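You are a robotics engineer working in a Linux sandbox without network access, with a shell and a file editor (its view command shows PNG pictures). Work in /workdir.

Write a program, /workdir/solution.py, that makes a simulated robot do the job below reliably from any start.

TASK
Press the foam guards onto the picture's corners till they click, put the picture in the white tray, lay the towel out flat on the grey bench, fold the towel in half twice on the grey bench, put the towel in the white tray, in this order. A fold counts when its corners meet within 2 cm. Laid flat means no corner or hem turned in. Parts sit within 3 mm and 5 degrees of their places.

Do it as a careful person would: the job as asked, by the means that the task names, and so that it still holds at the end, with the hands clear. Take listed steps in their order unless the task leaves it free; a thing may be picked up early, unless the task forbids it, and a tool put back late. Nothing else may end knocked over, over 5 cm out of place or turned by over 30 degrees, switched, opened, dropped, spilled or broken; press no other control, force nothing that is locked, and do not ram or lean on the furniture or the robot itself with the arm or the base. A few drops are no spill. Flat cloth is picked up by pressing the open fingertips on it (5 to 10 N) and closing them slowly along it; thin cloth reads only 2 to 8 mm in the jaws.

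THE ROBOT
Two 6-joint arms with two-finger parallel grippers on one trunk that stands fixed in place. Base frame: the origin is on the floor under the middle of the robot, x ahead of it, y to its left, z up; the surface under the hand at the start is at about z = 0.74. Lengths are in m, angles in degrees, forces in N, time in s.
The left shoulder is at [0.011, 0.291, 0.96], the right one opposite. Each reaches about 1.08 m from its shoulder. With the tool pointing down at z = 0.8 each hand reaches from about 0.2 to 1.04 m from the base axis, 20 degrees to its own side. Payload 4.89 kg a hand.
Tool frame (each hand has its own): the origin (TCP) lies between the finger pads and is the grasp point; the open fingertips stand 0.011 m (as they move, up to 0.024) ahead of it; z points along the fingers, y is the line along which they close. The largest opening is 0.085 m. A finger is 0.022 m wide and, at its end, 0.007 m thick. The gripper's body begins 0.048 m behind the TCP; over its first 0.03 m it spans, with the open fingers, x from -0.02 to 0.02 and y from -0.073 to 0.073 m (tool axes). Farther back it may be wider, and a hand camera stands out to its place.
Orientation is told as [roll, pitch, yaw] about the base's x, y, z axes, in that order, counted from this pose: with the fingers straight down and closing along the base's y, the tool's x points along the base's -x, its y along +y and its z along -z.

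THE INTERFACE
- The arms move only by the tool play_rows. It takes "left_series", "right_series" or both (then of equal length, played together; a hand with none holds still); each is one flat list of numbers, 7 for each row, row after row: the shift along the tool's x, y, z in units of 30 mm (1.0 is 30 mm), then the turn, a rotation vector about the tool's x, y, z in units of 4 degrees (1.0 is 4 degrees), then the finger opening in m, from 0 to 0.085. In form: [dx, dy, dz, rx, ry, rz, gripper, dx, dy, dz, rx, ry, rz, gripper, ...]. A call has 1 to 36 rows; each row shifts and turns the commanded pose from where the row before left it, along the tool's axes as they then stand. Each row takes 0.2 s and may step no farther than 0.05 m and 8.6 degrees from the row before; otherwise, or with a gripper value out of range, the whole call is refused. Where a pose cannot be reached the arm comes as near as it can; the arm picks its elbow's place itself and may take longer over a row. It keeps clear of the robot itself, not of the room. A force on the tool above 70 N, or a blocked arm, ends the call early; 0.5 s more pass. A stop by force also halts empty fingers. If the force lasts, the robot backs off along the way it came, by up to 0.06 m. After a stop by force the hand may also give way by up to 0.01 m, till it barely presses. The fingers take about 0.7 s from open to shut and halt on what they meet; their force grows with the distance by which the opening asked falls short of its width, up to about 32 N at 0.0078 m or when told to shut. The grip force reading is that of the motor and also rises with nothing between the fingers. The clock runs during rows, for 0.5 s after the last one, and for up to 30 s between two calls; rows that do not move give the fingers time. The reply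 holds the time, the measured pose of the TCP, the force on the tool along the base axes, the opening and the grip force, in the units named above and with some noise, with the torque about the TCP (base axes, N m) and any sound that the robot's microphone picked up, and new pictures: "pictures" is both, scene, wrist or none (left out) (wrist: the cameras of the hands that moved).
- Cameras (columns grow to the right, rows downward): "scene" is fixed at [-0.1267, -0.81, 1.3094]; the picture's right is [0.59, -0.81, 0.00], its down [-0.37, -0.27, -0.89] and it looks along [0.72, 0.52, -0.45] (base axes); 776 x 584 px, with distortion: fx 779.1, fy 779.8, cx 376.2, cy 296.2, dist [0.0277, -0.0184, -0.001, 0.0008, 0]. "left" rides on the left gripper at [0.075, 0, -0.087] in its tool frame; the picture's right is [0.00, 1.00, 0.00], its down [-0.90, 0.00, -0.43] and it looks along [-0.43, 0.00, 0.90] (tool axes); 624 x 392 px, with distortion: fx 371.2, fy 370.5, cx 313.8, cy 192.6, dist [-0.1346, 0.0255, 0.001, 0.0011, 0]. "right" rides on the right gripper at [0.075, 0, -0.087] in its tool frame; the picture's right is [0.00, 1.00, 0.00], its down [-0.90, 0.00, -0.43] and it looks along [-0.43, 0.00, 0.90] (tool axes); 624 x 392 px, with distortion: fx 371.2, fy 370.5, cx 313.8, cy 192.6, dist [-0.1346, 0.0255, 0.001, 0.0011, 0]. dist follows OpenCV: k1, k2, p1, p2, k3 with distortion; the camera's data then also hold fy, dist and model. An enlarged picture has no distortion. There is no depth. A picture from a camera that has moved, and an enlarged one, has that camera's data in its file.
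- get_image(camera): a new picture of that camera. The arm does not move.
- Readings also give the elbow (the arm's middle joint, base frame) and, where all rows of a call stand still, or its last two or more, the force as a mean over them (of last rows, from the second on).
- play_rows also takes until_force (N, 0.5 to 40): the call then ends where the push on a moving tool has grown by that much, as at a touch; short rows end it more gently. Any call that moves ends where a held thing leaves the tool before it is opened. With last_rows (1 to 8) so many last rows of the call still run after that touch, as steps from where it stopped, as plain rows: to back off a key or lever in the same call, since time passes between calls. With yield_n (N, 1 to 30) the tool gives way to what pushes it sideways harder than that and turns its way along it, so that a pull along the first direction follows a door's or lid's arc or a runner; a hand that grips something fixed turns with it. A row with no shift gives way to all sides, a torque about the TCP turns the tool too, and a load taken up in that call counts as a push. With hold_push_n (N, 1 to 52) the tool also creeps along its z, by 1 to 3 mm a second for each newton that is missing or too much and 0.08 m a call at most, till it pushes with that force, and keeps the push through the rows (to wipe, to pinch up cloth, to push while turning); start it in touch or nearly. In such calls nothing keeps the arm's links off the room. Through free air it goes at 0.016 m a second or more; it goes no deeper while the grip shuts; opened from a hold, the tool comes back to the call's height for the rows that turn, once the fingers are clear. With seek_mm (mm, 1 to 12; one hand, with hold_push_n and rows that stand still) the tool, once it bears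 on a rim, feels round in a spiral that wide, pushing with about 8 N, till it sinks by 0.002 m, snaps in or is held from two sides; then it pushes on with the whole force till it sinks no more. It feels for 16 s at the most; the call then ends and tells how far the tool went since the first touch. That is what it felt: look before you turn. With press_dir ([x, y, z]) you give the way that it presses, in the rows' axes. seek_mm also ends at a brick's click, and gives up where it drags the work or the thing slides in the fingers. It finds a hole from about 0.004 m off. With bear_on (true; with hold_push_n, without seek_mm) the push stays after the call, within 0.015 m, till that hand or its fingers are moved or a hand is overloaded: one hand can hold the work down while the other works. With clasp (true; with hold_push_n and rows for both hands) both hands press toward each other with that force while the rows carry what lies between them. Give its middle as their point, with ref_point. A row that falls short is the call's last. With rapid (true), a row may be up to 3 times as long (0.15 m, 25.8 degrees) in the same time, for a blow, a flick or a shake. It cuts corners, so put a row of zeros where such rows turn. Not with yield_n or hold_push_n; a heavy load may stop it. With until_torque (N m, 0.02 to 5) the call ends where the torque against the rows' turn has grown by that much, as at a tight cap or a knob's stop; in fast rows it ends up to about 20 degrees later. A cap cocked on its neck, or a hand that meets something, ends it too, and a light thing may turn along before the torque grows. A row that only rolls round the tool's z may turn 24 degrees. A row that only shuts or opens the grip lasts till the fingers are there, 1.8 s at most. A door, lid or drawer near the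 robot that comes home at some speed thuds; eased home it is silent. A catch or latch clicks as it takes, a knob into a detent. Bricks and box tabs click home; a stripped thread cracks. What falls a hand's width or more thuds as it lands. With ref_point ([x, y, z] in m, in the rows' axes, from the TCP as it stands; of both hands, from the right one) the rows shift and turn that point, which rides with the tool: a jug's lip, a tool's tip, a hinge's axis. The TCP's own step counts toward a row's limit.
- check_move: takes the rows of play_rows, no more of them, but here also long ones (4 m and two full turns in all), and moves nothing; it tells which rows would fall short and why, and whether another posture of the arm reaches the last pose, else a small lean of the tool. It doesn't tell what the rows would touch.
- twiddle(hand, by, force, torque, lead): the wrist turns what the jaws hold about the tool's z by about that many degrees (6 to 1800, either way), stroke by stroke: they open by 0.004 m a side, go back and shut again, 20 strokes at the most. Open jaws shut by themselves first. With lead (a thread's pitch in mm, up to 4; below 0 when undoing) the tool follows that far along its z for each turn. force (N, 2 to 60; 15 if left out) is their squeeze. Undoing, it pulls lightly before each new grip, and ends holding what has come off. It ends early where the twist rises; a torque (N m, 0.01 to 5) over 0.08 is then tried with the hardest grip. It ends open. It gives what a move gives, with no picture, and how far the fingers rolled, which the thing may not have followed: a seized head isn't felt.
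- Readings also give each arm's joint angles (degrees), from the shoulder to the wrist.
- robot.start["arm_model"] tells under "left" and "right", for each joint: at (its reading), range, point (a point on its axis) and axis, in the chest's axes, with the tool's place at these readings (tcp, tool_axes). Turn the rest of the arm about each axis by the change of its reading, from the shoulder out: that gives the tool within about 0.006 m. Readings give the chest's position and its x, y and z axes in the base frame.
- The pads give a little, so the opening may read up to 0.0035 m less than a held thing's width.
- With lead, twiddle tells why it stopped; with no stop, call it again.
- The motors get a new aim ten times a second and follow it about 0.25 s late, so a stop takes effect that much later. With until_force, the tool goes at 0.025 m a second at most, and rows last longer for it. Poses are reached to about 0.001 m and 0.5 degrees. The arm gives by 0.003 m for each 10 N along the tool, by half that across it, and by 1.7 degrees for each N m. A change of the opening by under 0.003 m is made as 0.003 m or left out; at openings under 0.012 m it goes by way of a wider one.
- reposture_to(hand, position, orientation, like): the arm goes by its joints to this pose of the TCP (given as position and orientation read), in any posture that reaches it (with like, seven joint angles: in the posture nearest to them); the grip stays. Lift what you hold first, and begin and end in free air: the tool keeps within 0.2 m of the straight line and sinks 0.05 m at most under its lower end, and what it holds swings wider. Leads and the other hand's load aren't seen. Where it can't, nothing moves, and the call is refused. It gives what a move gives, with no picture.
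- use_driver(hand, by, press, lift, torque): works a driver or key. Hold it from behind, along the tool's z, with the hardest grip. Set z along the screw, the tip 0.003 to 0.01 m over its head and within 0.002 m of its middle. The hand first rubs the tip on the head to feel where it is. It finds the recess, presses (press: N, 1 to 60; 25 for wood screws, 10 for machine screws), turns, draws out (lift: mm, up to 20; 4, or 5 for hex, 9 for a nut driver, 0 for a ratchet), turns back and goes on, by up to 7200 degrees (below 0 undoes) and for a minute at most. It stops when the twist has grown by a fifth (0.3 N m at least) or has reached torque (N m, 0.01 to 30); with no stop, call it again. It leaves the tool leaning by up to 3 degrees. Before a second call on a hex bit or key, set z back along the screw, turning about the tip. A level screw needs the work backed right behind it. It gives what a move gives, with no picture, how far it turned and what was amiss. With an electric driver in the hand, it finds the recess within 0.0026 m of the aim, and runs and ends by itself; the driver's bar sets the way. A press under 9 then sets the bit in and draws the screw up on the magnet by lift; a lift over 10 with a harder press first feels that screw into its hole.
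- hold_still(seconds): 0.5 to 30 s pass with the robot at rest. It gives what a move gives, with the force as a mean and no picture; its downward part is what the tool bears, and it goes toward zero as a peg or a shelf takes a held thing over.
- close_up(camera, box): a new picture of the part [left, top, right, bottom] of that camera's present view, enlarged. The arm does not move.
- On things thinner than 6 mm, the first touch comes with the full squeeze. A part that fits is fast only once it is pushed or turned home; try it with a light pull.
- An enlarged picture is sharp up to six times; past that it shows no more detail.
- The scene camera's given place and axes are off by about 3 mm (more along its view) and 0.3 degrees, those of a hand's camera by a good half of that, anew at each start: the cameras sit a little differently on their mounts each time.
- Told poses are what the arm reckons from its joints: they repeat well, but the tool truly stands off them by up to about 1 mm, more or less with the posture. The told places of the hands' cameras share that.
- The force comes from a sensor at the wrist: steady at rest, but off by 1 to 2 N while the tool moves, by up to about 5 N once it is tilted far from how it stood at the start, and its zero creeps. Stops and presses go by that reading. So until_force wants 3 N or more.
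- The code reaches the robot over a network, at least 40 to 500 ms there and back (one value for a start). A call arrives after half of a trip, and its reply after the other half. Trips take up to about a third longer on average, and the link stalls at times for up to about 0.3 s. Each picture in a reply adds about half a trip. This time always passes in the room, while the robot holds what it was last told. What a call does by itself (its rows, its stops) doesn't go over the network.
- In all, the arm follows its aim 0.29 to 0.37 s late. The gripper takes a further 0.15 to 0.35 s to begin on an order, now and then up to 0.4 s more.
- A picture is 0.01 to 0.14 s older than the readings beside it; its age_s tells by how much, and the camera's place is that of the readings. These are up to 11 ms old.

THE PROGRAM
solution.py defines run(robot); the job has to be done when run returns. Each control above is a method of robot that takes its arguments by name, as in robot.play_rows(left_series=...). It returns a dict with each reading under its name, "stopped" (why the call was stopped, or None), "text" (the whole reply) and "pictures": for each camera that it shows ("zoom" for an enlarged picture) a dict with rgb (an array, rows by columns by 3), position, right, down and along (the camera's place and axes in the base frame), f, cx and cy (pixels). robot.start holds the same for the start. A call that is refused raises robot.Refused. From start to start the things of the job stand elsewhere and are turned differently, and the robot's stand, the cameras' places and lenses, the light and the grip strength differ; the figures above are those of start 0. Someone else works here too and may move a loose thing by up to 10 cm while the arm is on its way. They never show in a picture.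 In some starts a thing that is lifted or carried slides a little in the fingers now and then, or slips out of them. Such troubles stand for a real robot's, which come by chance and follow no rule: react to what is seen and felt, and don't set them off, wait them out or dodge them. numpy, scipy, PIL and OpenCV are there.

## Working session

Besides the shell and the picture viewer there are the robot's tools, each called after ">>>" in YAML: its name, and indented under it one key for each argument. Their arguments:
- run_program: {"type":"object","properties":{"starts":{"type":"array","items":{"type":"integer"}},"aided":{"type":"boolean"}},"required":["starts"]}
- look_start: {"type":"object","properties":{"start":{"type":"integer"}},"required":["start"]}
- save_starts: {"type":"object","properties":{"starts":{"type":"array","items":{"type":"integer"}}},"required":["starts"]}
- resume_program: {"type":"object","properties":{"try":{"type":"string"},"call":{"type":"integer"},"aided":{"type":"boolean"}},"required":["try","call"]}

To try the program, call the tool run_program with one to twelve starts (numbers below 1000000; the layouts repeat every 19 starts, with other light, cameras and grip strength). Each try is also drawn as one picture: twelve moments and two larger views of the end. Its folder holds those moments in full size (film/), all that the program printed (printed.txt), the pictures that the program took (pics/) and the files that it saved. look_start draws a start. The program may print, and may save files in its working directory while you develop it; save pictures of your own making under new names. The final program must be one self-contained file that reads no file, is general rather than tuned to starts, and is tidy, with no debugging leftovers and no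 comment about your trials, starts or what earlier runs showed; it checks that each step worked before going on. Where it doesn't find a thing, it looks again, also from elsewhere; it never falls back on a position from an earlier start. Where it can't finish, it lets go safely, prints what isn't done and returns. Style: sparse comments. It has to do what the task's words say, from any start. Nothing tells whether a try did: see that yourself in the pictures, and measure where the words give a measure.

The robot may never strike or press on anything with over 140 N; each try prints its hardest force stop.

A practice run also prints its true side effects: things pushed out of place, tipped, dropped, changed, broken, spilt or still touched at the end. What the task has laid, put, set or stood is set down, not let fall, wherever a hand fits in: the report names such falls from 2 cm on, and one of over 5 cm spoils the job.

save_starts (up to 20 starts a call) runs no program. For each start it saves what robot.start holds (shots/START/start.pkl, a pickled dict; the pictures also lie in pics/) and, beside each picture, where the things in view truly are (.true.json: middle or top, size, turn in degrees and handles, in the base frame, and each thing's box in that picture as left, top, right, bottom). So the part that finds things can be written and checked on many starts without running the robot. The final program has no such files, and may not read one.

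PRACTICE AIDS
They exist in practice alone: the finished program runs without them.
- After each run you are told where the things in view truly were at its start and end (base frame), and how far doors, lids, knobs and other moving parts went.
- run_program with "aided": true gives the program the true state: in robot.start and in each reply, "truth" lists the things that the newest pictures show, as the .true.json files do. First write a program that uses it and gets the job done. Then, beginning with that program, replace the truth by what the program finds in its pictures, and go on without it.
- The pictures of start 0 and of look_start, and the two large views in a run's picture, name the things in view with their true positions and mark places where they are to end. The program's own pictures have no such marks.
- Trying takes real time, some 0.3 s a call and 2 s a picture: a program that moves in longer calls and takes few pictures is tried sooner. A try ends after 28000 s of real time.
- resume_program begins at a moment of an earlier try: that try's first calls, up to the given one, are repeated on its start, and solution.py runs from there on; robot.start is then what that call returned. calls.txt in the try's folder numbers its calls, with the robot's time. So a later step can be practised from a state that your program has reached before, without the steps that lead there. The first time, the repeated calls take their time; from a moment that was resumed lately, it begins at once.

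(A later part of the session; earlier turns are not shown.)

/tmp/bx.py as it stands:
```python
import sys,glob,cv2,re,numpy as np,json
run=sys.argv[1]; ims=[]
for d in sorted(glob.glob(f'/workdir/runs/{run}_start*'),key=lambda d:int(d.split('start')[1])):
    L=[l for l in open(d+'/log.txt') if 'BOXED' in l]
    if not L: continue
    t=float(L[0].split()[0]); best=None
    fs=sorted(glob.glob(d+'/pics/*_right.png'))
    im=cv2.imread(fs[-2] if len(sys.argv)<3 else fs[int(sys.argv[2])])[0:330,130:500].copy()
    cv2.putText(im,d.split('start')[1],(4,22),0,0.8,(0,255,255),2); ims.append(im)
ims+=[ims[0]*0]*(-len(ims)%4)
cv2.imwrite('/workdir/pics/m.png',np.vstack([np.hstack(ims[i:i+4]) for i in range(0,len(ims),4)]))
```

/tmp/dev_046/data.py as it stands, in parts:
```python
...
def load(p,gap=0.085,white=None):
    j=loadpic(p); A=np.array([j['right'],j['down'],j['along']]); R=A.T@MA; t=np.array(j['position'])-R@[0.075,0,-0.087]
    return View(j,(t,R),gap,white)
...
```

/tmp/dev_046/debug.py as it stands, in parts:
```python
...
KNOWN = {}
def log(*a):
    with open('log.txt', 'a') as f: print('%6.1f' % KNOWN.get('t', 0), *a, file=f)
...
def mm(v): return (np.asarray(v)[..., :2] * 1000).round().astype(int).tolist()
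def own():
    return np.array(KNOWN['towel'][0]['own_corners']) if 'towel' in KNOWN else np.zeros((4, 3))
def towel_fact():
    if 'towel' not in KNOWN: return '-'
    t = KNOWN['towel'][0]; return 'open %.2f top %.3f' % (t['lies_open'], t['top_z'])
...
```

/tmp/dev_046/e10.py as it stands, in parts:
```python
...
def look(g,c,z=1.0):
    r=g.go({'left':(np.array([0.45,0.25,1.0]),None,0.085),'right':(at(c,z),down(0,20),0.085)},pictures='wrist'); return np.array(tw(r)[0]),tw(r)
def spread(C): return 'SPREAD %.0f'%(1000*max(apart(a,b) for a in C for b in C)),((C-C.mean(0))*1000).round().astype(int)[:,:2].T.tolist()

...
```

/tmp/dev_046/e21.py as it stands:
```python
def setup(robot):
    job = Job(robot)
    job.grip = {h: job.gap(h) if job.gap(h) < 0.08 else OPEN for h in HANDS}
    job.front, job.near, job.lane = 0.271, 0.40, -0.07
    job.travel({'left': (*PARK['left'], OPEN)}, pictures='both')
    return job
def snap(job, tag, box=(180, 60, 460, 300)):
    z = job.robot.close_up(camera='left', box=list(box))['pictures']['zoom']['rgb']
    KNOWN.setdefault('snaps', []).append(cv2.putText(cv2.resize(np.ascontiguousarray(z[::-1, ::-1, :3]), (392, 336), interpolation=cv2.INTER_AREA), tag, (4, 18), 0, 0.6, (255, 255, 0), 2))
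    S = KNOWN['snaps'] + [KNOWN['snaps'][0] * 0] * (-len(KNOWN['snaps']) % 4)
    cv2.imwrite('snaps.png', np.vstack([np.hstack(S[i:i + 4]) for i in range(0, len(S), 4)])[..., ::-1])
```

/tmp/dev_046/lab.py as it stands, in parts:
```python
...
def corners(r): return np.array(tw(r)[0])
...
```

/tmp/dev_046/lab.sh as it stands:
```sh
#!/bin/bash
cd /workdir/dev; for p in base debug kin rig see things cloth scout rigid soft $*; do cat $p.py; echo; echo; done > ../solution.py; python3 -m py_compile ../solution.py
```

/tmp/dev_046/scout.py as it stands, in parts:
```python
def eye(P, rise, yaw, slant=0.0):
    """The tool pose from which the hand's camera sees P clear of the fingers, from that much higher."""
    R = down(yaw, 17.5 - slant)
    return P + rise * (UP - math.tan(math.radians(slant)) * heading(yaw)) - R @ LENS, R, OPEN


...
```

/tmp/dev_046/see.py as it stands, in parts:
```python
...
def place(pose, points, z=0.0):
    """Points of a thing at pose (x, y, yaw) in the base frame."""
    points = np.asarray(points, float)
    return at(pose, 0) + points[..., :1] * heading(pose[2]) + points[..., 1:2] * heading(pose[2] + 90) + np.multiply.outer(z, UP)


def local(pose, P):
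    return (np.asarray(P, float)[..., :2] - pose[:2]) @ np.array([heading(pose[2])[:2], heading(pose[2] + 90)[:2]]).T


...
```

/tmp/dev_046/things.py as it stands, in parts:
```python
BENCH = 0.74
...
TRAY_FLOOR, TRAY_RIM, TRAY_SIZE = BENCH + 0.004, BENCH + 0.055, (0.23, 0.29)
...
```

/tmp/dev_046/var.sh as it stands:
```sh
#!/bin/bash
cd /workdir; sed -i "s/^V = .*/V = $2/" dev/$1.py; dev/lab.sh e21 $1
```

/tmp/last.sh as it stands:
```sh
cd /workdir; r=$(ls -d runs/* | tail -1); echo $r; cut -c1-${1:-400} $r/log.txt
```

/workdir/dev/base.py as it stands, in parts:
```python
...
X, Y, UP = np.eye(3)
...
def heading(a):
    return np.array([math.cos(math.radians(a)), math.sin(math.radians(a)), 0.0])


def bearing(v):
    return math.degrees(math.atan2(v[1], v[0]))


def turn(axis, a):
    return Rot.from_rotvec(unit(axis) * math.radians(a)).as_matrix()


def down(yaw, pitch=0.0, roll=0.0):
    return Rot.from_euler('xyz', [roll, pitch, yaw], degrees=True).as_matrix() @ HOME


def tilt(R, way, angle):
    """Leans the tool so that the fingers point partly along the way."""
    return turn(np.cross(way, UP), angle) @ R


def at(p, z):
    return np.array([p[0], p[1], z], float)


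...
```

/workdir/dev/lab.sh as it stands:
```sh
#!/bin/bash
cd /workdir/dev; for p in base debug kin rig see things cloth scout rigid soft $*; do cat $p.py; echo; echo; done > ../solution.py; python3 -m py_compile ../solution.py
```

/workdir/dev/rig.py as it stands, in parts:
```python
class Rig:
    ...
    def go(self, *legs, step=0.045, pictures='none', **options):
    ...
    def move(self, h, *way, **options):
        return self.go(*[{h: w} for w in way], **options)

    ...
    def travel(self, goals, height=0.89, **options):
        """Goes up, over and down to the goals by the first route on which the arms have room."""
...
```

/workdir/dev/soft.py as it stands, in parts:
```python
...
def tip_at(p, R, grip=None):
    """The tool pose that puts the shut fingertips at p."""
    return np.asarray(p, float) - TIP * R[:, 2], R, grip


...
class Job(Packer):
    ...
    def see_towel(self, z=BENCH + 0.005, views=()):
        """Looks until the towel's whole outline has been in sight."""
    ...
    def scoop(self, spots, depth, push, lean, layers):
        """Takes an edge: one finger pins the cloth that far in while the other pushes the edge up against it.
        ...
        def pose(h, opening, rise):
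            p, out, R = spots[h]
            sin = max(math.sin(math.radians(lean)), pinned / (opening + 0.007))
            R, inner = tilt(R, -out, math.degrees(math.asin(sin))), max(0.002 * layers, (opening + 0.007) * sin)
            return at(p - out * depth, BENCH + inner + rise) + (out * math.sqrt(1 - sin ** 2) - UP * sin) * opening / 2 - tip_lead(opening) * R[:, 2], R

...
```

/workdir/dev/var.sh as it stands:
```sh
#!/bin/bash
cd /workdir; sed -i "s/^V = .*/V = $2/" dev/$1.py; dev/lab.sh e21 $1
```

>>> run_program:
  starts: [1,3,5,9,10,11,12,13,14,15,16,17]
  aided: true

```text
start 1: the program ran to its end; ended at 752 s after 208 calls; force stops 0; side effects: none; picture: runs/060_start1/film.png
truly, at the start (base frame, m): corner guard middle [0.479, 0.187, 0.763], turned -125.0 degrees; corner guard middle [0.542, 0.143, 0.763], turned -125.0 degrees; corner guard middle [0.422, 0.105, 0.763], turned -125.0 degrees; corner guard middle [0.484, 0.061, 0.763], turned -125.0 degrees; picture middle [0.618, 0.029, 0.764], turned -125.0 degrees; white tray top [0.524, -0.553, 0.744], turned -101.0 degrees; towel middle [0.505, -0.153, 0.761], its own corners [[0.462, -0.181, 0.743], [0.546, -0.265, 0.744], [0.542, -0.044, 0.766], [0.358, -0.145, 0.745]], 30% lying open; grey bench top [0.72, -0.22, 0.74], turned -90.0 degrees; picture board middle [0.554, 0.074, 0.749], turned -125.0 degrees; white tray middle [0.524, -0.553, 0.767], turned -101.0 degrees
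truly, at the end (base frame, m): corner guard middle [0.496, -0.617, 0.763], turned 79.0 degrees; corner guard middle [0.404, -0.599, 0.763], turned -11.0 degrees; corner guard middle [0.521, -0.486, 0.763], turned 169.0 degrees; corner guard middle [0.429, -0.468, 0.763], turned -101.0 degrees; picture middle [0.462, -0.542, 0.754], turned 79.0 degrees; white tray top [0.524, -0.553, 0.744], turned -101.0 degrees; towel middle [0.514, -0.558, 0.773], its own corners [[0.578, -0.654, 0.747], [0.604, -0.632, 0.753], [0.592, -0.644, 0.756], [0.586, -0.651, 0.75]], 24% lying open; grey bench top [0.72, -0.22, 0.74], turned -90.0 degrees; white tray middle [0.524, -0.553, 0.767], turned -101.0 degrees

start 3: the program ran to its end; ended at 479 s after 152 calls; force stops 0; side effects: none; picture: runs/060_start3/film.png
truly, at the start (base frame, m): corner guard middle [0.686, -0.038, 0.763], turned 10.0 degrees; corner guard middle [0.673, 0.037, 0.763], turned 10.0 degrees; corner guard middle [0.784, -0.022, 0.763], turned 10.0 degrees; corner guard middle [0.772, 0.053, 0.763], turned 10.0 degrees; picture middle [0.701, 0.171, 0.764], turned 10.0 degrees; white tray top [0.612, -0.447, 0.744], turned -73.0 degrees; towel middle [0.555, -0.164, 0.762], its own corners [[0.523, -0.2, 0.743], [0.628, -0.254, 0.743], [0.55, -0.016, 0.744], [0.426, -0.171, 0.743]], 27% lying open; grey bench top [0.82, -0.17, 0.74], turned -90.0 degrees; white tray middle [0.612, -0.447, 0.767], turned -73.0 degrees; picture board middle [0.714, 0.094, 0.749], turned 10.0 degrees
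truly, at the end (base frame, m): corner guard middle [0.525, -0.54, 0.762], turned 16.0 degrees; corner guard middle [0.577, -0.385, 0.763], turned -164.0 degrees; corner guard middle [0.488, -0.412, 0.763], turned -74.0 degrees; picture middle [0.551, -0.462, 0.754], turned 107.0 degrees; white tray top [0.612, -0.447, 0.744], turned -73.0 degrees; towel middle [0.612, -0.453, 0.771], its own corners [[0.726, -0.483, 0.758], [0.73, -0.49, 0.751], [0.725, -0.493, 0.747], [0.721, -0.46, 0.765]], 25% lying open; grey bench top [0.82, -0.17, 0.74], turned -90.0 degrees; white tray middle [0.612, -0.447, 0.767], turned -73.0 degrees

start 5: the program ran to its end; ended at 636 s after 174 calls; force stops 0; side effects: none; picture: runs/060_start5/film.png
truly, at the start (base frame, m): corner guard middle [0.463, 0.211, 0.763], turned -170.0 degrees; corner guard middle [0.476, 0.136, 0.763], turned -170.0 degrees; corner guard middle [0.365, 0.193, 0.763], turned -170.0 degrees; corner guard middle [0.378, 0.118, 0.763], turned -170.0 degrees; picture middle [0.45, 0.001, 0.764], turned -170.0 degrees; towel middle [0.518, -0.137, 0.764], its own corners [[0.483, -0.169, 0.743], [0.591, -0.216, 0.743], [0.51, 0.013, 0.776], [0.382, -0.175, 0.743]], 26% lying open; grey bench top [0.67, -0.17, 0.74], turned -90.0 degrees; picture board middle [0.436, 0.078, 0.749], turned -170.0 degrees; white tray middle [0.474, -0.424, 0.767], turned -111.0 degrees; orange t-shirt middle [0.671, -0.77, 0.772], its own corners (two of the hem, then the upper outer ends) [[0.586, -0.785, 0.742], [0.663, -0.767, 0.741], [0.719, -0.869, 0.741], [0.614, -0.696, 0.741]], the middle of its top edge [0.761, -0.798, 0.742], 20% lying open
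truly, at the end (base frame, m): corner guard middle [0.434, -0.486, 0.763], turned 69.0 degrees; corner guard middle [0.347, -0.453, 0.763], turned -21.0 degrees; corner guard middle [0.482, -0.362, 0.763], turned 159.0 degrees; corner guard middle [0.395, -0.328, 0.763], turned -112.0 degrees; picture middle [0.414, -0.407, 0.754], turned 69.0 degrees; towel middle [0.462, -0.431, 0.771], its own corners [[0.506, -0.529, 0.747], [0.535, -0.521, 0.754], [0.522, -0.535, 0.754], [0.524, -0.531, 0.747]], 24% lying open; grey bench top [0.67, -0.17, 0.74], turned -90.0 degrees; white tray middle [0.474, -0.424, 0.767], turned -111.0 degrees

start 9: the program ran to its end; ended at 454 s after 140 calls; force stops 0; side effects: none; picture: runs/060_start9/film.png
truly, at the start (base frame, m): corner guard middle [0.774, 0.004, 0.763], turned 96.0 degrees; corner guard middle [0.699, -0.004, 0.763], turned 96.0 degrees; corner guard middle [0.764, 0.103, 0.763], turned 96.0 degrees; corner guard middle [0.688, 0.095, 0.763], turned 96.0 degrees; picture middle [0.566, 0.032, 0.764], turned 96.0 degrees; white tray top [0.516, -0.661, 0.744], turned -94.0 degrees; towel middle [0.536, -0.218, 0.761], its own corners [[0.495, -0.244, 0.743], [0.578, -0.324, 0.743], [0.561, -0.082, 0.743], [0.383, -0.206, 0.743]], 29% lying open; grey bench top [0.72, -0.32, 0.74], turned -90.0 degrees; picture board middle [0.644, 0.04, 0.749], turned 96.0 degrees; white tray middle [0.516, -0.661, 0.767], turned -94.0 degrees
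truly, at the end (base frame, m): corner guard middle [0.495, -0.728, 0.763], turned 86.0 degrees; corner guard middle [0.402, -0.721, 0.763], turned -4.0 degrees; corner guard middle [0.504, -0.595, 0.763], turned 176.0 degrees; corner guard middle [0.411, -0.588, 0.763], turned -94.0 degrees; picture middle [0.453, -0.658, 0.754], turned 86.0 degrees; white tray top [0.516, -0.661, 0.744], turned -94.0 degrees; towel middle [0.503, -0.664, 0.772], its own corners [[0.595, -0.744, 0.757], [0.596, -0.74, 0.747], [0.582, -0.735, 0.747], [0.599, -0.725, 0.76]], 22% lying open; grey bench top [0.72, -0.32, 0.74], turned -90.0 degrees; white tray middle [0.516, -0.661, 0.767], turned -94.0 degrees

start 10: the program ran to its end; ended at 676 s after 205 calls; force stops 0; side effects: none; picture: runs/060_start10/film.png
truly, at the start (base frame, m): corner guard middle [0.558, 0.075, 0.763], turned -56.0 degrees; corner guard middle [0.621, 0.118, 0.763], turned -56.0 degrees; corner guard middle [0.614, -0.007, 0.763], turned -56.0 degrees; corner guard middle [0.677, 0.035, 0.763], turned -56.0 degrees; picture middle [0.755, 0.149, 0.764], turned -56.0 degrees; white tray top [0.541, -0.507, 0.744], turned -82.0 degrees; towel middle [0.55, -0.166, 0.763], its own corners [[0.511, -0.186, 0.743], [0.604, -0.258, 0.743], [0.573, -0.034, 0.753], [0.416, -0.162, 0.743]], 23% lying open; grey bench top [0.77, -0.22, 0.74], turned -90.0 degrees; picture board middle [0.69, 0.105, 0.749], turned -56.0 degrees; white tray middle [0.541, -0.507, 0.767], turned -82.0 degrees
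truly, at the end (base frame, m): corner guard middle [0.535, -0.578, 0.763], turned 98.0 degrees; corner guard middle [0.443, -0.59, 0.763], turned 7.0 degrees; corner guard middle [0.518, -0.446, 0.763], turned -172.0 degrees; corner guard middle [0.425, -0.458, 0.763], turned -83.0 degrees; picture middle [0.48, -0.518, 0.754], turned 97.0 degrees; white tray top [0.542, -0.507, 0.744], turned -82.0 degrees; towel middle [0.532, -0.524, 0.772], its own corners [[0.644, -0.568, 0.759], [0.643, -0.57, 0.753], [0.642, -0.568, 0.747], [0.645, -0.543, 0.763]], 25% lying open; grey bench top [0.77, -0.22, 0.74], turned -90.0 degrees; white tray middle [0.542, -0.507, 0.767], turned -82.0 degrees

start 11: the program ran to its end; ended at 822 s after 242 calls; force stops 0; side effects: none; picture: runs/060_start11/film.png
truly, at the start (base frame, m): corner guard middle [0.498, 0.147, 0.763], turned 157.0 degrees; corner guard middle [0.468, 0.077, 0.763], turned 157.0 degrees; corner guard middle [0.406, 0.186, 0.763], turned 157.0 degrees; corner guard middle [0.376, 0.116, 0.763], turned 157.0 degrees; picture middle [0.373, -0.022, 0.764], turned 157.0 degrees; white tray top [0.384, -0.571, 0.744], turned -85.0 degrees; towel middle [0.403, -0.203, 0.762], its own corners [[0.361, -0.231, 0.743], [0.444, -0.314, 0.745], [0.453, -0.077, 0.761], [0.258, -0.195, 0.744]], 29% lying open; grey bench top [0.62, -0.22, 0.74], turned -90.0 degrees; white tray middle [0.384, -0.571, 0.767], turned -85.0 degrees; picture board middle [0.403, 0.05, 0.749], turned 157.0 degrees
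truly, at the end (base frame, m): corner guard middle [0.377, -0.636, 0.762], turned 96.0 degrees; corner guard middle [0.284, -0.645, 0.763], turned 6.0 degrees; corner guard middle [0.363, -0.503, 0.763], turned -174.0 degrees; corner guard middle [0.27, -0.513, 0.762], turned -85.0 degrees; picture middle [0.323, -0.574, 0.754], turned 96.0 degrees; white tray top [0.384, -0.571, 0.744], turned -85.0 degrees; towel middle [0.375, -0.57, 0.775], its own corners [[0.479, -0.633, 0.76], [0.474, -0.622, 0.756], [0.469, -0.622, 0.747], [0.485, -0.613, 0.76]], 23% lying open; grey bench top [0.62, -0.22, 0.74], turned -90.0 degrees; white tray middle [0.384, -0.571, 0.767], turned -85.0 degrees

start 12: the program ran to its end; ended at 621 s after 170 calls; force stops 0; side effects: none; picture: runs/060_start12/film.png
truly, at the start (base frame, m): corner guard middle [0.459, 0.083, 0.763], turned -92.0 degrees; corner guard middle [0.535, 0.08, 0.763], turned -92.0 degrees; corner guard middle [0.456, -0.017, 0.763], turned -92.0 degrees; corner guard middle [0.532, -0.02, 0.763], turned -92.0 degrees; picture middle [0.661, 0.027, 0.764], turned -92.0 degrees; white tray top [0.453, -0.557, 0.744], turned -85.0 degrees; towel middle [0.501, -0.225, 0.76], its own corners [[0.439, -0.261, 0.743], [0.547, -0.334, 0.743], [0.541, -0.101, 0.744], [0.355, -0.209, 0.745]], 31% lying open; grey bench top [0.67, -0.32, 0.74], turned -90.0 degrees; white tray middle [0.453, -0.557, 0.767], turned -85.0 degrees; picture board middle [0.583, 0.029, 0.749], turned -92.0 degrees
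truly, at the end (base frame, m): corner guard middle [0.443, -0.621, 0.763], turned 95.0 degrees; corner guard middle [0.35, -0.63, 0.763], turned 5.0 degrees; corner guard middle [0.431, -0.489, 0.763], turned -174.0 degrees; corner guard middle [0.338, -0.497, 0.763], turned -85.0 degrees; picture middle [0.391, -0.559, 0.754], turned 95.0 degrees; white tray top [0.453, -0.557, 0.744], turned -85.0 degrees; towel middle [0.435, -0.562, 0.774], its own corners [[0.542, -0.625, 0.75], [0.537, -0.63, 0.747], [0.525, -0.636, 0.747], [0.528, -0.608, 0.769]], 23% lying open; grey bench top [0.67, -0.32, 0.74], turned -90.0 degrees; white tray middle [0.453, -0.557, 0.767], turned -85.0 degrees

start 13: the program ran to its end; ended at 512 s after 164 calls; force stops 0; side effects: none; picture: runs/060_start13/film.png
truly, at the start (base frame, m): corner guard middle [0.661, -0.162, 0.763], turned 41.0 degrees; corner guard middle [0.612, -0.104, 0.763], turned 41.0 degrees; corner guard middle [0.737, -0.097, 0.763], turned 41.0 degrees; corner guard middle [0.688, -0.039, 0.763], turned 41.0 degrees; picture middle [0.566, 0.026, 0.764], turned 41.0 degrees; white tray top [0.476, -0.569, 0.744], turned -107.0 degrees; towel middle [0.45, -0.219, 0.762], its own corners [[0.413, -0.249, 0.743], [0.517, -0.299, 0.743], [0.439, -0.072, 0.744], [0.314, -0.239, 0.743]], 27% lying open; grey bench top [0.67, -0.32, 0.74], turned -90.0 degrees; white tray middle [0.476, -0.569, 0.767], turned -107.0 degrees; picture board middle [0.617, -0.034, 0.749], turned 41.0 degrees
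truly, at the end (base frame, m): corner guard middle [0.441, -0.629, 0.763], turned 74.0 degrees; corner guard middle [0.352, -0.602, 0.763], turned -17.0 degrees; corner guard middle [0.48, -0.501, 0.763], turned 163.0 degrees; corner guard middle [0.391, -0.474, 0.763], turned -107.0 degrees; picture middle [0.416, -0.552, 0.754], turned 73.0 degrees; white tray top [0.476, -0.569, 0.744], turned -107.0 degrees; towel middle [0.461, -0.571, 0.773], its own corners [[0.542, -0.657, 0.749], [0.535, -0.665, 0.747], [0.522, -0.666, 0.747], [0.549, -0.639, 0.751]], 24% lying open; grey bench top [0.67, -0.32, 0.74], turned -90.0 degrees; white tray middle [0.476, -0.569, 0.767], turned -107.0 degrees

start 14: the program ran to its end; ended at 472 s after 141 calls; force stops 0; side effects: none; picture: runs/060_start14/film.png
truly, at the start (base frame, m): corner guard middle [0.509, 0.252, 0.763], turned -81.0 degrees; corner guard middle [0.584, 0.263, 0.763], turned -81.0 degrees; corner guard middle [0.525, 0.153, 0.763], turned -81.0 degrees; corner guard middle [0.6, 0.165, 0.763], turned -81.0 degrees; picture middle [0.718, 0.234, 0.764], turned -81.0 degrees; towel middle [0.461, -0.009, 0.761], its own corners [[0.4, -0.034, 0.743], [0.51, -0.11, 0.743], [0.515, 0.109, 0.776], [0.309, 0.013, 0.744]], 30% lying open; grey bench top [0.67, -0.12, 0.74], turned -90.0 degrees; picture board middle [0.641, 0.222, 0.749], turned -81.0 degrees; white tray middle [0.473, -0.414, 0.767], turned -62.0 degrees
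truly, at the end (base frame, m): corner guard middle [0.404, -0.525, 0.763], turned 28.0 degrees; corner guard middle [0.423, -0.363, 0.763], turned -152.0 degrees; corner guard middle [0.341, -0.407, 0.763], turned -62.0 degrees; picture middle [0.414, -0.444, 0.754], turned 118.0 degrees; white tray top [0.473, -0.414, 0.744], turned -62.0 degrees; towel middle [0.468, -0.431, 0.771], its own corners [[0.59, -0.435, 0.76], [0.588, -0.437, 0.752], [0.581, -0.435, 0.747], [0.577, -0.412, 0.761]], 25% lying open; grey bench top [0.67, -0.12, 0.74], turned -90.0 degrees; white tray middle [0.473, -0.414, 0.767], turned -62.0 degrees; orange t-shirt middle [0.671, -0.721, 0.772], its own corners (two of the hem, then the upper outer ends) [[0.586, -0.735, 0.742], [0.663, -0.717, 0.741], [0.719, -0.819, 0.741], [0.614, -0.647, 0.741]], the middle of its top edge [0.761, -0.749, 0.742], 20% lying open

start 15: the program ran to its end; ended at 617 s after 180 calls; force stops 0; side effects: none; picture: runs/060_start15/film.png
truly, at the start (base frame, m): corner guard middle [0.329, -0.026, 0.763], turned 3.0 degrees; corner guard middle [0.325, 0.05, 0.763], turned 3.0 degrees; corner guard middle [0.425, 0.056, 0.763], turned 1.0 degrees; picture middle [0.368, 0.18, 0.764], turned 3.0 degrees; towel middle [0.417, -0.109, 0.764], its own corners [[0.39, -0.147, 0.743], [0.498, -0.189, 0.743], [0.403, 0.029, 0.757], [0.276, -0.16, 0.745]], 29% lying open; grey bench top [0.62, -0.17, 0.74], turned -90.0 degrees; picture board middle [0.372, 0.102, 0.749], turned 3.0 degrees; white tray middle [0.398, -0.476, 0.767], turned -92.0 degrees
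truly, at the end (base frame, m): corner guard middle [0.29, -0.402, 0.763], turned -93.0 degrees; corner guard middle [0.383, -0.406, 0.763], turned 177.0 degrees; corner guard middle [0.284, -0.535, 0.763], turned -2.0 degrees; corner guard middle [0.377, -0.539, 0.763], turned 88.0 degrees; picture middle [0.334, -0.47, 0.754], turned -93.0 degrees; white tray top [0.398, -0.476, 0.744], turned -92.0 degrees; towel middle [0.38, -0.481, 0.774], its own corners [[0.479, -0.546, 0.756], [0.477, -0.544, 0.751], [0.471, -0.551, 0.747], [0.486, -0.519, 0.754]], 25% lying open; grey bench top [0.62, -0.17, 0.74], turned -90.0 degrees; white tray middle [0.398, -0.476, 0.767], turned -92.0 degrees; orange t-shirt middle [0.621, -0.77, 0.772], its own corners (two of the hem, then the upper outer ends) [[0.536, -0.785, 0.742], [0.613, -0.767, 0.741], [0.669, -0.869, 0.741], [0.564, -0.696, 0.741]], the middle of its top edge [0.711, -0.798, 0.742], 20% lying open

start 16: the program ran to its end; ended at 457 s after 143 calls; force stops 0; side effects: none; picture: runs/060_start16/film.png
truly, at the start (base frame, m): corner guard middle [0.379, -0.089, 0.763], turned -4.0 degrees; corner guard middle [0.384, -0.013, 0.763], turned -4.0 degrees; corner guard middle [0.479, -0.095, 0.763], turned -4.0 degrees; corner guard middle [0.484, -0.02, 0.763], turned -4.0 degrees; picture middle [0.442, 0.111, 0.764], turned -4.0 degrees; white tray top [0.478, -0.543, 0.744], turned -68.0 degrees; towel middle [0.503, -0.222, 0.76], its own corners [[0.477, -0.264, 0.743], [0.588, -0.299, 0.744], [0.503, -0.093, 0.783], [0.355, -0.272, 0.743]], 30% lying open; grey bench top [0.67, -0.27, 0.74], turned -90.0 degrees; picture board middle [0.437, 0.033, 0.749], turned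 -4.0 degrees; white tray middle [0.478, -0.543, 0.767], turned -68.0 degrees
truly, at the end (base frame, m): corner guard middle [0.488, -0.611, 0.763], turned 113.0 degrees; corner guard middle [0.401, -0.646, 0.763], turned 22.0 degrees; corner guard middle [0.438, -0.487, 0.763], turned -157.0 degrees; corner guard middle [0.351, -0.523, 0.763], turned -68.0 degrees; picture middle [0.42, -0.567, 0.754], turned 112.0 degrees; white tray top [0.478, -0.543, 0.744], turned -68.0 degrees; towel middle [0.465, -0.544, 0.772], its own corners [[0.585, -0.581, 0.752], [0.58, -0.571, 0.747], [0.568, -0.574, 0.747], [0.573, -0.57, 0.765]], 24% lying open; grey bench top [0.67, -0.27, 0.74], turned -90.0 degrees; white tray middle [0.478, -0.543, 0.767], turned -68.0 degrees

start 17: the program ran to its end; ended at 320 s after 83 calls; force stops 0; side effects: picture guard2 is still touched; picture: runs/060_start17/film.png
truly, at the start (base frame, m): corner guard middle [0.446, 0.277, 0.763], turned -109.0 degrees; corner guard middle [0.518, 0.252, 0.763], turned -109.0 degrees; corner guard middle [0.414, 0.183, 0.763], turned -109.0 degrees; corner guard middle [0.486, 0.158, 0.763], turned -109.0 degrees; picture middle [0.623, 0.163, 0.764], turned -109.0 degrees; white tray top [0.389, -0.459, 0.744], turned -99.0 degrees; towel middle [0.48, -0.1, 0.762], its own corners [[0.441, -0.124, 0.743], [0.53, -0.2, 0.743], [0.506, 0.046, 0.744], [0.349, -0.087, 0.743]], 27% lying open; grey bench top [0.62, -0.17, 0.74], turned -90.0 degrees; picture board middle [0.549, 0.189, 0.749], turned -109.0 degrees; white tray middle [0.389, -0.459, 0.767], turned -99.0 degrees
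truly, at the end (base frame, m): corner guard middle [0.598, 0.243, 0.773], turned -109.0 degrees; corner guard middle [0.687, 0.213, 0.773], turned 161.0 degrees; corner guard middle [0.352, 0.602, 1.035], turned 92.0 degrees; corner guard middle [0.643, 0.087, 0.773], turned 71.0 degrees; picture middle [0.621, 0.165, 0.764], turned -109.0 degrees; white tray top [0.389, -0.459, 0.744], turned -99.0 degrees; towel middle [0.48, -0.1, 0.762], its own corners [[0.441, -0.124, 0.743], [0.53, -0.2, 0.743], [0.506, 0.046, 0.744], [0.349, -0.087, 0.743]], 27% lying open; grey bench top [0.62, -0.17, 0.74], turned -90.0 degrees; white tray middle [0.389, -0.459, 0.767], turned -99.0 degrees; orange t-shirt middle [0.621, -0.771, 0.772], its own corners (two of the hem, then the upper outer ends) [[0.536, -0.785, 0.742], [0.613, -0.767, 0.741], [0.669, -0.869, 0.741], [0.564, -0.697, 0.741]], the middle of its top edge [0.711, -0.799, 0.742], 20% lying open
FAIL no loose guard was found
```

```bash
cd /workdir; python3 /tmp/fo.py 060; grep -E "FAIL|CRASH|out of reach|limit" runs/060_start*/log.txt | cut -c1-200 | head -20; grep -h -E "BOXED" runs/060_start*/log.txt | cut -c1-200; python3 /tmp/bx.py 060
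```

```text
060_start1     g4.4,4.4 id03 F1 L -2  -1 R  6  11 z13 19 | g8.5,6.1 F2 ( -1  -1) (  2  -3) ( -2  -8) S 8 | g12.2 d ( -6  -3) (-14  -9) (-20 -18) S34
060_start10    g4.5,4.5 id21 F1 L  8   3 R -1  11 z20 14 | g10.4,6.1 F2 (  5   4) (  9   8) (  9  -4) S12 | g11.5 d ( -6  -2) (-11  -8) (-16 -21) S27
060_start11    g4.3,4.3 id21 F1 L  4   3 R  6   2 z13 16 | g10.8,7.6 F2 (  4   3) (  6  17) (  1   5) S18 | g12.4 d ( -9  -3) (-14  -5) (-18 -12) S21
060_start12    g6.0,6.8 id21 F1 L -3   1 R-19  11 z17  9 | g9.6,4.7 F2 ( -4   2) ( -7   2) ( 17  -8) S26 | g10.4 d ( -8  -7) (-11 -11) (-23 -20) S28
060_start13    g4.5,4.5 id21 F1 L -2  -4 R  1   6 z18 16 | g8.0,7.0 F2 ( -4  -3) ( -3   1) ( -1 -10) S11 | g12.2 d ( -8  -1) (-13 -15) (-17 -24) S38
060_start14    g6.0,6.8 id21 F1 L -0   4 R -1  10 z17 18 | g10.8,7.2 F2 ( -0   5) (  9   8) (  9  -4) S13 | g12.7 d ( -5   0) (-17  -4) (-16 -18) S27
060_start15    g6.5,4.8 id21 F1 L  1  -1 R  2   8 z16 12 | g9.2,8.0 F2 (  0  -1) (  2   5) (  0  -9) S14 | g12.8 d ( -6  -6) (-10 -10) (-14 -24) S35
060_start16    g7.5,7.5 id21 F1 L -2   3 R-11  12 z16 17 | g7.5,10.0 F2 ( -1   3) ( -0  15) ( 17   6) S20 | g13.2 d (-11  -1) (-13  -2) (-23  -7) S18
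060_start17   
060_start3     g4.6,4.6 id21 F1 L -1   5 R -0   9 z14 17 | g6.8,4.6 F2 ( -2   6) (  3   2) (  8 -10) S19 | g12.9 d ( -4  -7) ( -7 -11) (-14 -23) S33
060_start5     g4.5,6.4 id03 F1 L  3   1 R  5  11 z10 23 | g9.5,8.4 F2 (  4   1) (  4   5) (  7   1) S 7 | g13.7 d (-22  -6) (-21  -5) (-31 -19) S30
060_start9     g4.8,6.4 id21 F1 L -2   2 R -3   7 z15 15 | g9.2,6.7 F2 ( -3   2) (  6  14) ( 10   0) S15 | g13.2 d (-11   2) (-19  -6) (-26 -11) S20
mean [ 0.  1. -2.  9. -0.  2.  3.  7.  7. -4.] sd [3. 3. 7. 3. 3. 3. 5. 6. 6. 6.]
runs/060_start1/log.txt: 476.6   ! 142 left hand out of reach, approached as far as the arm can: row 4 (row 4: the arm would meet the other arm; short by 0.005 m and 0.0 degrees)
runs/060_start17/log.txt: 310.4 FAIL no loose guard was found
 709.8 BOXED 170 SPREAD 34 REL [[-10, -14, -3], [12, 12, -9], [5, 8, -6]] c [-71, 90] open 0.24 top 0.806
 636.9 BOXED 188 SPREAD 27 REL [[-1, 2, 6], [-2, 0, 12], [-6, -24, 16]] c [-91, 74] open 0.25 top 0.805
 782.0 BOXED 186 SPREAD 21 REL [[-5, 0, 9], [-9, 12, 13], [-17, -7, 13]] c [-78, 60] open 0.23 top 0.805
 592.1 BOXED 185 SPREAD 28 REL [[-13, -5, 0], [-18, -9, 3], [-6, -28, 22]] c [-78, 82] open 0.23 top 0.803
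 461.1 BOXED 163 SPREAD 38 REL [[-12, -5, 0], [-17, -14, 2], [-18, -34, 4]] c [-86, 75] open 0.24 top 0.799
 431.6 BOXED 208 SPREAD 27 REL [[-5, 5, 5], [-8, 4, 13], [-7, -22, 14]] c [-86, 70] open 0.25 top 0.799
 576.2 BOXED 178 SPREAD 35 REL [[-6, -7, 4], [-8, -5, 9], [-14, -33, 7]] c [-75, 75] open 0.25 top 0.803
 429.5 BOXED 202 SPREAD 18 REL [[-12, 2, 0], [-13, 13, 5], [-6, -2, 18]] c [-84, 66] open 0.24 top 0.803
 440.7 BOXED 197 SPREAD 33 REL [[-6, -1, 4], [-4, -9, 11], [-6, -33, 18]] c [-95, 79] open 0.25 top 0.797
 594.8 BOXED 159 SPREAD 30 REL [[-7, -18, 0], [17, 0, -7], [0, -4, -7]] c [-68, 85] open 0.24 top 0.798
 415.4 BOXED 176 SPREAD 20 REL [[-14, 4, 0], [-14, 8, 10], [-16, -11, 13]] c [-84, 74] open 0.22 top 0.801
```

```bash
cd /workdir; tail -22 runs/060_start17/log.txt | cut -c1-210; cat > /tmp/bx.py <<'E'
import sys,glob,cv2,json,numpy as np
ims=[]
for d in sorted(glob.glob('/workdir/runs/%s_start*'%sys.argv[1]),key=lambda d:int(d.split('start')[1])):
    if 'BOXED' not in open(d+'/log.txt').read(): continue
    fs=[f for f in sorted(glob.glob(d+'/pics/*_right.json')) if (p:=json.load(open(f))['position'])[1]<-0.3 and 1.09<p[2]<1.11]
    im=cv2.imread(fs[-1][:-4]+'png')[0:330,130:500].copy()
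    cv2.putText(im,d.split('start')[1],(4,22),0,0.8,(0,255,255),2); ims.append(im)
ims+=[ims[0]*0]*(-len(ims)%4)
cv2.imwrite('/workdir/pics/m.png',np.vstack([np.hstack(ims[i:i+4]) for i in range(0,len(ims),4)]))
E
python3 /tmp/bx.py 060; grep -h held runs/060_start*/log.txt | awk 'NR%2==0' | cut -c1-150
```

```text
 153.8 frame (0.2 -0.1 -0.4) loose 1
 163.0 guard [0.64, 0.33, 0.19] (0.9 -2.0 -0.1)
 168.7  grip 0.0308 16.7 [0.  0.5 2.8] inhand [2, 8, 1] over 0.6
 178.3  over 3 0.0461 agree 0.60 0.53 over 0.6 inhand [1, 2, 2] (-0.6 3.2 -7.6) seat [0, 0] [2, -2]
 181.1  in -4.6 [0.1 0.1 2.4] ('true', [2, -3], 13)
 182.4  over 3 0.0463 agree 0.78 0.55 over 5.2 inhand [2, 2, 2] (-2.8 -1.4 -6.2) seat [0, 0] [2, -2]
 185.4  in 0.1 [0.5 0.3 1.8] ('true', [5, 0], 14)
 202.8   ! 61 the left tool went since the first touch: [-0.0003, 0.0003, 0.0]
 202.8  seek 0.5 [ 1.2 -0.9  9.7] ('true', [3, -1], 13)
 204.1  over 3 0.0468 agree 0.78 0.61 over 5.2 inhand [1, 2, 2] (-2.7 -0.5 -7.0) seat [-2, -1] [2, -1]
 207.1  in -0.2 [ 0.6 -0.3  2.3] ('true', [1, 0], 14)
 224.5   ! 65 the left tool went since the first touch: [-0.0095, 0.0013, -0.0036]
 224.5  seek 3.9 [-3.6  1.8  8.6] ('true', [-8, 2], 10)
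 225.8  over 3 0.0468 agree 0.76 0.55 over 5.2 inhand [1, 2, 2] (-2.6 0.1 -7.1) seat [-2, -1] [2, -4]
 228.7  in -0.6 [-0.6  0.   2.3] ('true', [4, -4], 14)
 246.2   ! 69 the left tool went since the first touch: [0.0002, -0.0006, 0.0]
 246.2  seek -0.2 [0.5 2.3 8.2] ('true', [4, -4], 14)
 247.5  over 3 0.0472 agree 0.75 0.53 over 5.2 inhand [1, 2, 3] (-2.6 0.2 -7.2) seat [-2, -1] [1, -4]
 250.4  in -1.0 [-0.3 -0.1  1.5] ('true', [1, 0], 14)
 265.7   ! 73 the left tool went since the first touch: [-0.0145, 0.0016, -0.0041]
 265.7  seek 3.6 [ 0.9 -4.6  7.8] ('true', [-13, 2], 10)
 310.4 FAIL no loose guard was found
 129.9   ! 42 the left tool went since the first touch: [-0.0006, 0.0013, -0.0102] | heard: snap | stopped in row 3 (left hand): it sank and bears aga
 198.3   ! 67 stopped in row 5 (left hand): the held thing left the tool; the commanded pose is now the measured one
 424.9   ! 130 stopped in row 11 (left hand): the held thing left the tool; the commanded pose is now the measured one
 628.5 held [0.0041, 0.0044] [[[0, -19, 1], [-1, 266, 5]]]
 118.9   ! 38 the left tool went since the first touch: [-0.0014, 0.0011, -0.0113] | heard: snap | stopped in row 3 (left hand): it sank and bears aga
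 190.2   ! 66 the left tool went since the first touch: [-0.0002, -0.0002, -0.0089] | stopped in row 3 (left hand): it sank and bears again, or is hel
 488.4   ! 153 stopped in row 1 (left hand): the held thing left the tool; the commanded pose is now the measured one
 576.5 held [0.0099, 0.004] [[[-24, 11, 11], [-30, 20, -10], [-18, 6, 9]]]
 182.8   ! 63 the left tool went since the first touch: [-0.0023, -0.0005, -0.009] | stopped in row 3 (left hand): it sank and bears again, or is held
 260.4   ! 91 the left tool went since the first touch: [-0.0009, 0.0027, -0.0089] | stopped in row 3 (left hand): it sank and bears again, or is held
 548.0   ! 175 stopped in row 3 (left hand): the held thing left the tool; the commanded pose is now the measured one
 721.3 held [0.0112, 0.0056] [[[-21, 9, 11], [-23, 22, -12], [-21, -6, 8]]]
 165.1   ! 48 the left tool went since the first touch: [-0.0003, 0.0027, -0.0097] | stopped in row 3 (left hand): it sank and bears again, or is held
 222.4   ! 69 the left tool went since the first touch: [-0.0021, 0.0016, -0.0089] | stopped in row 3 (left hand): it sank and bears again, or is held
 527.9 held [0.0081, 0.0036] [[[-35, 10, 14], [-37, 20, -11], [-16, 2, 6]]]
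  89.2   ! 31 the left tool went since the first touch: [0.0031, -0.0014, -0.0079] | stopped in row 3 (left hand): it sank and bears again, or is held
 162.7   ! 60 the left tool went since the first touch: [0.0027, -0.0023, -0.011] | stopped in row 3 (left hand): it sank and bears again, or is held 
 383.5 held [0.0045, 0.0045] [[[-1, -23, 1], [23, 257, 3], [-33, -27, -4]]]
  62.7   ! 17 the left tool went since the first touch: [-0.0013, -0.0001, -0.008] | stopped in row 3 (left hand): it sank and bears again, or is held
 136.4   ! 45 the left tool went since the first touch: [-0.004, 0.0, -0.009] | stopped in row 3 (left hand): it sank and bears again, or is held from
 352.0 held [0.0044, 0.0044] [[[1, -20, -1], [5, 271, 1]]]
 186.0   ! 58 the left tool went since the first touch: [-0.0024, 0.0015, -0.0001] | stopped in row 3 (left hand): it sank and bears again, or is held
 493.8 held [0.0044, 0.0048] [[[1, -20, 1], [0, 268, 4]]]
  84.0   ! 26 the left tool went since the first touch: [0.0004, -0.0008, -0.0089] | stopped in row 3 (left hand): it sank and bears again, or is held
 150.2   ! 54 the left tool went since the first touch: [0.0003, 0.0, -0.0085] | stopped in row 3 (left hand): it sank and bears again, or is held fro
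 349.4 held [0.0065, 0.0065] [[[3, -21, 0], [9, 266, 2]]]
  62.0   ! 16 the left tool went since the first touch: [-0.0023, 0.0011, -0.0083] | stopped in row 3 (left hand): it sank and bears again, or is held
 121.3   ! 44 the left tool went since the first touch: [-0.0023, 0.0003, -0.0105] | stopped in row 3 (left hand): it sank and bears again, or is held
 363.6 held [0.0046, 0.0046] [[[1, -20, 2], [5, 274, 5]]]
 111.7   ! 26 the left tool went since the first touch: [-0.0031, -0.0008, -0.0016] | stopped in row 3 (left hand): it sank and bears again, or is hel
 236.9   ! 68 the left tool went since the first touch: [0.0005, 0.0005, -0.0084] | stopped in row 3 (left hand): it sank and bears again, or is held 
 530.4 held [0.0095, 0.0073] [[[-23, 7, 10], [-27, 17, 8], [-29, 23, -14]]]
  89.2   ! 31 the left tool went since the first touch: [-0.002, 0.0004, -0.0054] | stopped in row 3 (left hand): it sank and bears again, or is held 
 334.3 held [0.0045, 0.0045] [[[2, -20, 0], [7, 271, 2]]]
```

View /workdir/pics/m.png

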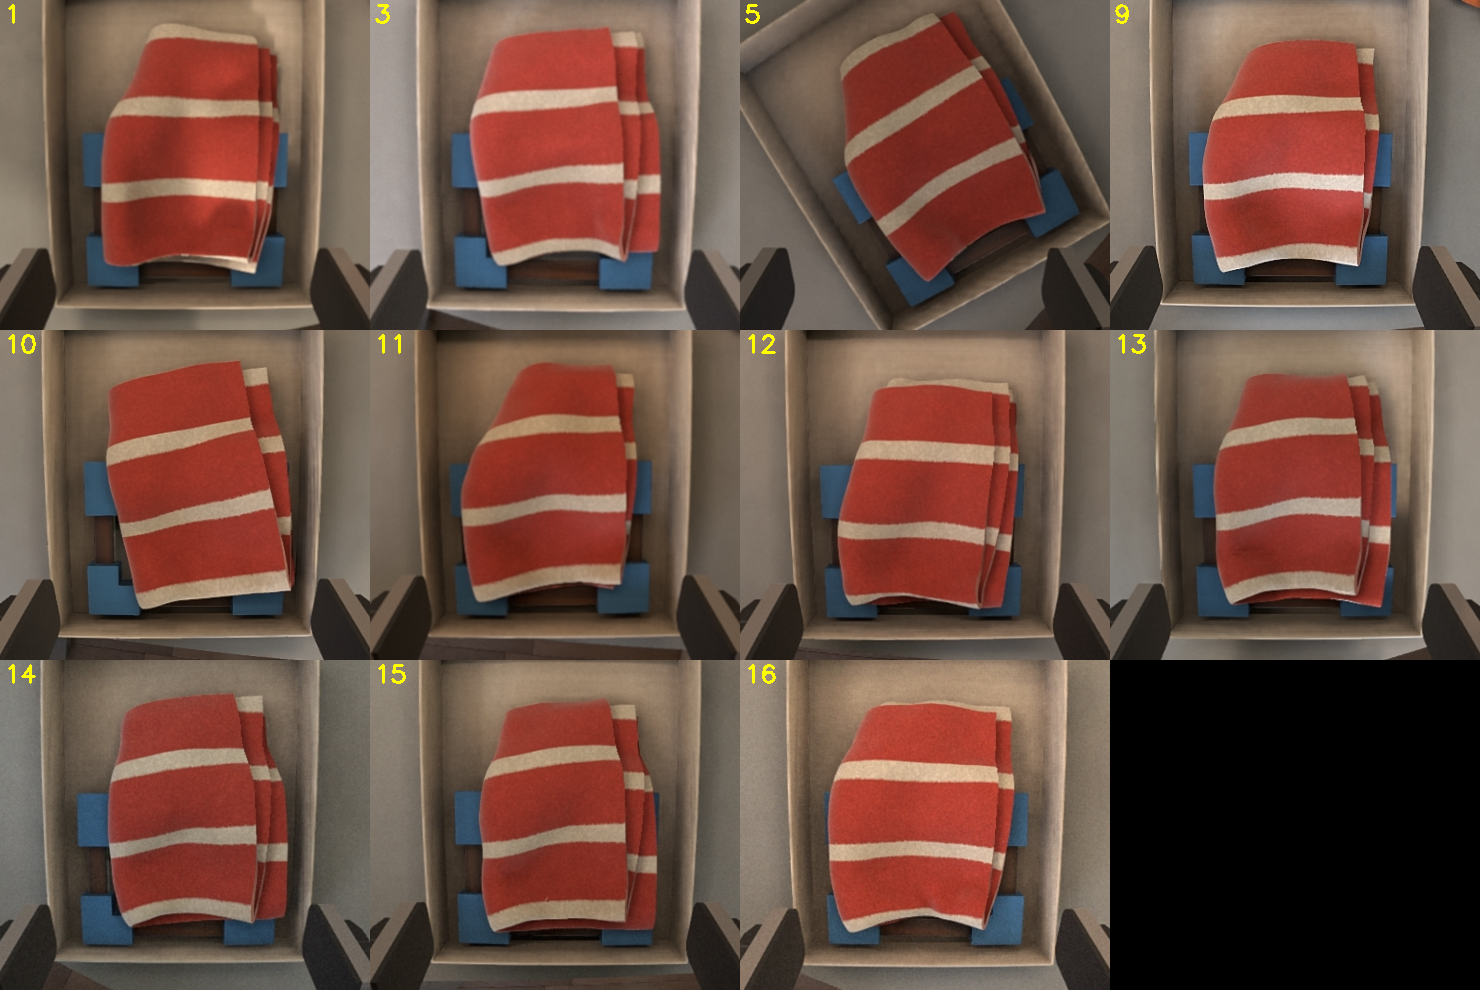

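```bash
cd /workdir; cat > dev/e32.py <<'E'
def run(robot):
    job = setup(robot); h = 'right'
    side, depth, phi, B0, B1, B2, zend, drag, film = V
    job.look(h, (0.5, -0.45, 0.75), 0.45, 0)
    t = KNOWN['white tray'][0]; job.tray = np.array([*t['centre'][:2], t['yaw']])
    t = KNOWN['picture'][0]; job.frame = np.array([*t['centre'][:2], t['yaw']])
    job.near, job.lane = 0.4, -0.08; job.towel = namedtuple('T', 'centre')(np.array([0.5, 0, 0.75]))
    _, _, far_left, near_left = job.see_towel(BENCH + 0.012).corners()[0]
    y0 = bearing(far_left - near_left)
    yaw = job.tray[2] + 90 * np.sign(local(job.tray, job.frame)[1]); T = (*job.tray[:2], yaw)
    C = own(); order = np.argsort(C[:, 2]); a = (C[order[1:]] - C[order[0]]) @ turn(UP, y0)
    def poses(pose, flip, steps):
        d, R = heading(pose[2] - phi), tilt(down(pose[2] + flip), heading(pose[2]), 33)
        return [tip_at(place(pose, (depth, -side), z) + run * d, tilt(R, d, -b)) for run, z, b in steps]
    L = (0.207 - depth) * math.cos(math.radians(phi)) + (0.148 - side) * math.sin(math.radians(phi))
    up = ((0.015, 0.79, 0.35 * B0), (0.07, 0.865, 0.8 * B0), (0.15, 0.95, B0), (0.17, 1.03, B0))
    ze = TRAY_FLOOR + zend
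    lay = ((L + drag, 1.043, B0), (L + drag, 0.792 + L, B0), (L + drag - 0.015, 0.757 + L, B0), (0.03 + drag, ze + 0.03, B1), (0.012 + drag / 2, ze + 0.005, (B1 + B2) / 2), (0.008, ze, B2))
    goal = at(place(T, (-0.11, 0.076)), yaw)
    ease, flip = max((min(job.ease(h, *poses(at(near_left, y0), f, up), *poses(goal, f, lay)), 0.02), f) for f in (90, -90))
    def shot(tag):
        if film: job.go({'left': ()}, pictures='wrist'); snap(job, tag, (162, 0, 462, 257))
    job.scoop({h: (near_left + side * heading(y0 - 90), -heading(y0), down(y0 + flip))}, depth, 8, 10, 4)
    job.move(h, *poses(at(near_left, y0), flip, up), step=0.025)
    way = poses(goal, flip, lay)
    job.move(h, way[0], (), (), step=0.025)
    if film:
        job.travel({'left': eye(at(job.tray, 0.86), 0.2, -70, 60)}); shot('hang')
        job.move(h, *way[1:3], step=0.02); shot('touch')
        job.move(h, way[3], step=0.02); shot('low')
        job.move(h, *way[4:], step=0.02); shot('down')
    else:
        job.move(h, *[()] * 12); job.move(h, *way[1:], step=0.02)
    p = job.pos[h] - 0.06 * job.rot[h][:, 2]
    job.move(h, (None, None, 0.05), (), ()); shot('open')
    job.move(h, (p,), (at(p, 0.95),), step=0.025); shot('free')
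    job.look(h, at(job.tray, 0.78), 0.26, yaw)
    C = own(); D = (C[order[1:]] - C[order[0]]) @ turn(UP, yaw)
    log('V', V, 'ease %.3f' % ease, flip, round(yaw), 'from', mm(a), 'DELTA', mm(D - a), spread()[0], 'c', mm(local(T, C[order[0]])), (C[order, 2] * 1000).round(), towel_fact())
V = 0
E
dev/var.sh e32 "(0.02, 0.06, 30, 80, 30, 5, 0.07, 0.015, 1)"
```

```text
(no output)
```

>>> resume_program:
  try: "052_start16"
  call: 135
  aided: true

```text
start 16: the program ran to its end; ended at 482 s after 27 calls; force stops 0; side effects: none; picture: runs/061_start16/film.png
truly, at the start (base frame, m): corner guard middle [0.379, -0.089, 0.763], turned -4.0 degrees; corner guard middle [0.384, -0.013, 0.763], turned -4.0 degrees; corner guard middle [0.479, -0.095, 0.763], turned -4.0 degrees; corner guard middle [0.484, -0.02, 0.763], turned -4.0 degrees; picture middle [0.442, 0.111, 0.764], turned -4.0 degrees; white tray top [0.478, -0.543, 0.744], turned -68.0 degrees; towel middle [0.503, -0.222, 0.76], its own corners [[0.477, -0.264, 0.743], [0.588, -0.299, 0.744], [0.503, -0.093, 0.783], [0.355, -0.272, 0.743]], 30% lying open; grey bench top [0.67, -0.27, 0.74], turned -90.0 degrees; picture board middle [0.437, 0.033, 0.749], turned -4.0 degrees; white tray middle [0.478, -0.543, 0.767], turned -68.0 degrees
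truly, at the end (base frame, m): corner guard middle [0.605, -0.563, 0.763], turned 112.0 degrees; corner guard middle [0.519, -0.598, 0.763], turned 21.0 degrees; corner guard middle [0.555, -0.439, 0.763], turned -158.0 degrees; corner guard middle [0.468, -0.475, 0.763], turned -68.0 degrees; picture middle [0.537, -0.519, 0.754], turned 112.0 degrees; white tray top [0.478, -0.543, 0.744], turned -68.0 degrees; towel middle [0.479, -0.543, 0.771], its own corners [[0.364, -0.511, 0.755], [0.367, -0.518, 0.749], [0.372, -0.509, 0.747], [0.367, -0.52, 0.762]], 24% lying open; grey bench top [0.67, -0.27, 0.74], turned -90.0 degrees; white tray middle [0.478, -0.543, 0.767], turned -68.0 degrees; orange t-shirt middle [0.671, -0.87, 0.772], its own corners (two of the hem, then the upper outer ends) [[0.586, -0.885, 0.742], [0.663, -0.867, 0.741], [0.719, -0.969, 0.741], [0.614, -0.796, 0.741]], the middle of its top edge [0.761, -0.898, 0.742], 20% lying open; picture board middle [0.438, 0.285, 0.749], turned -5.0 degrees
```

```bash
bash /tmp/last.sh; cd /workdir; cp $(ls -d runs/* | tail -1)/snaps.png pics/m.png
```

```text
runs/061_start16
 442.3 scoop [(0.0173, 0.7462)]
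 474.8   ! 19 right hand out of reach, approached as far as the arm can: row 3 (row 3: joint 6 at its end (1 is at the shoulder); short by 0.011 m and 0.0 degrees)
 481.5 V (0.02, 0.06, 30, 80, 30, 5, 0.07, 0.015, 1) ease -0.000 90 22 from [[1, 1], [5, 6], [9, -1]] DELTA [[-9, -8], [-13, -5], [-18, -8]] SPREAD 12 c [-86, 71] [747. 749. 755. 762.] open 0.24 top 0.803
```

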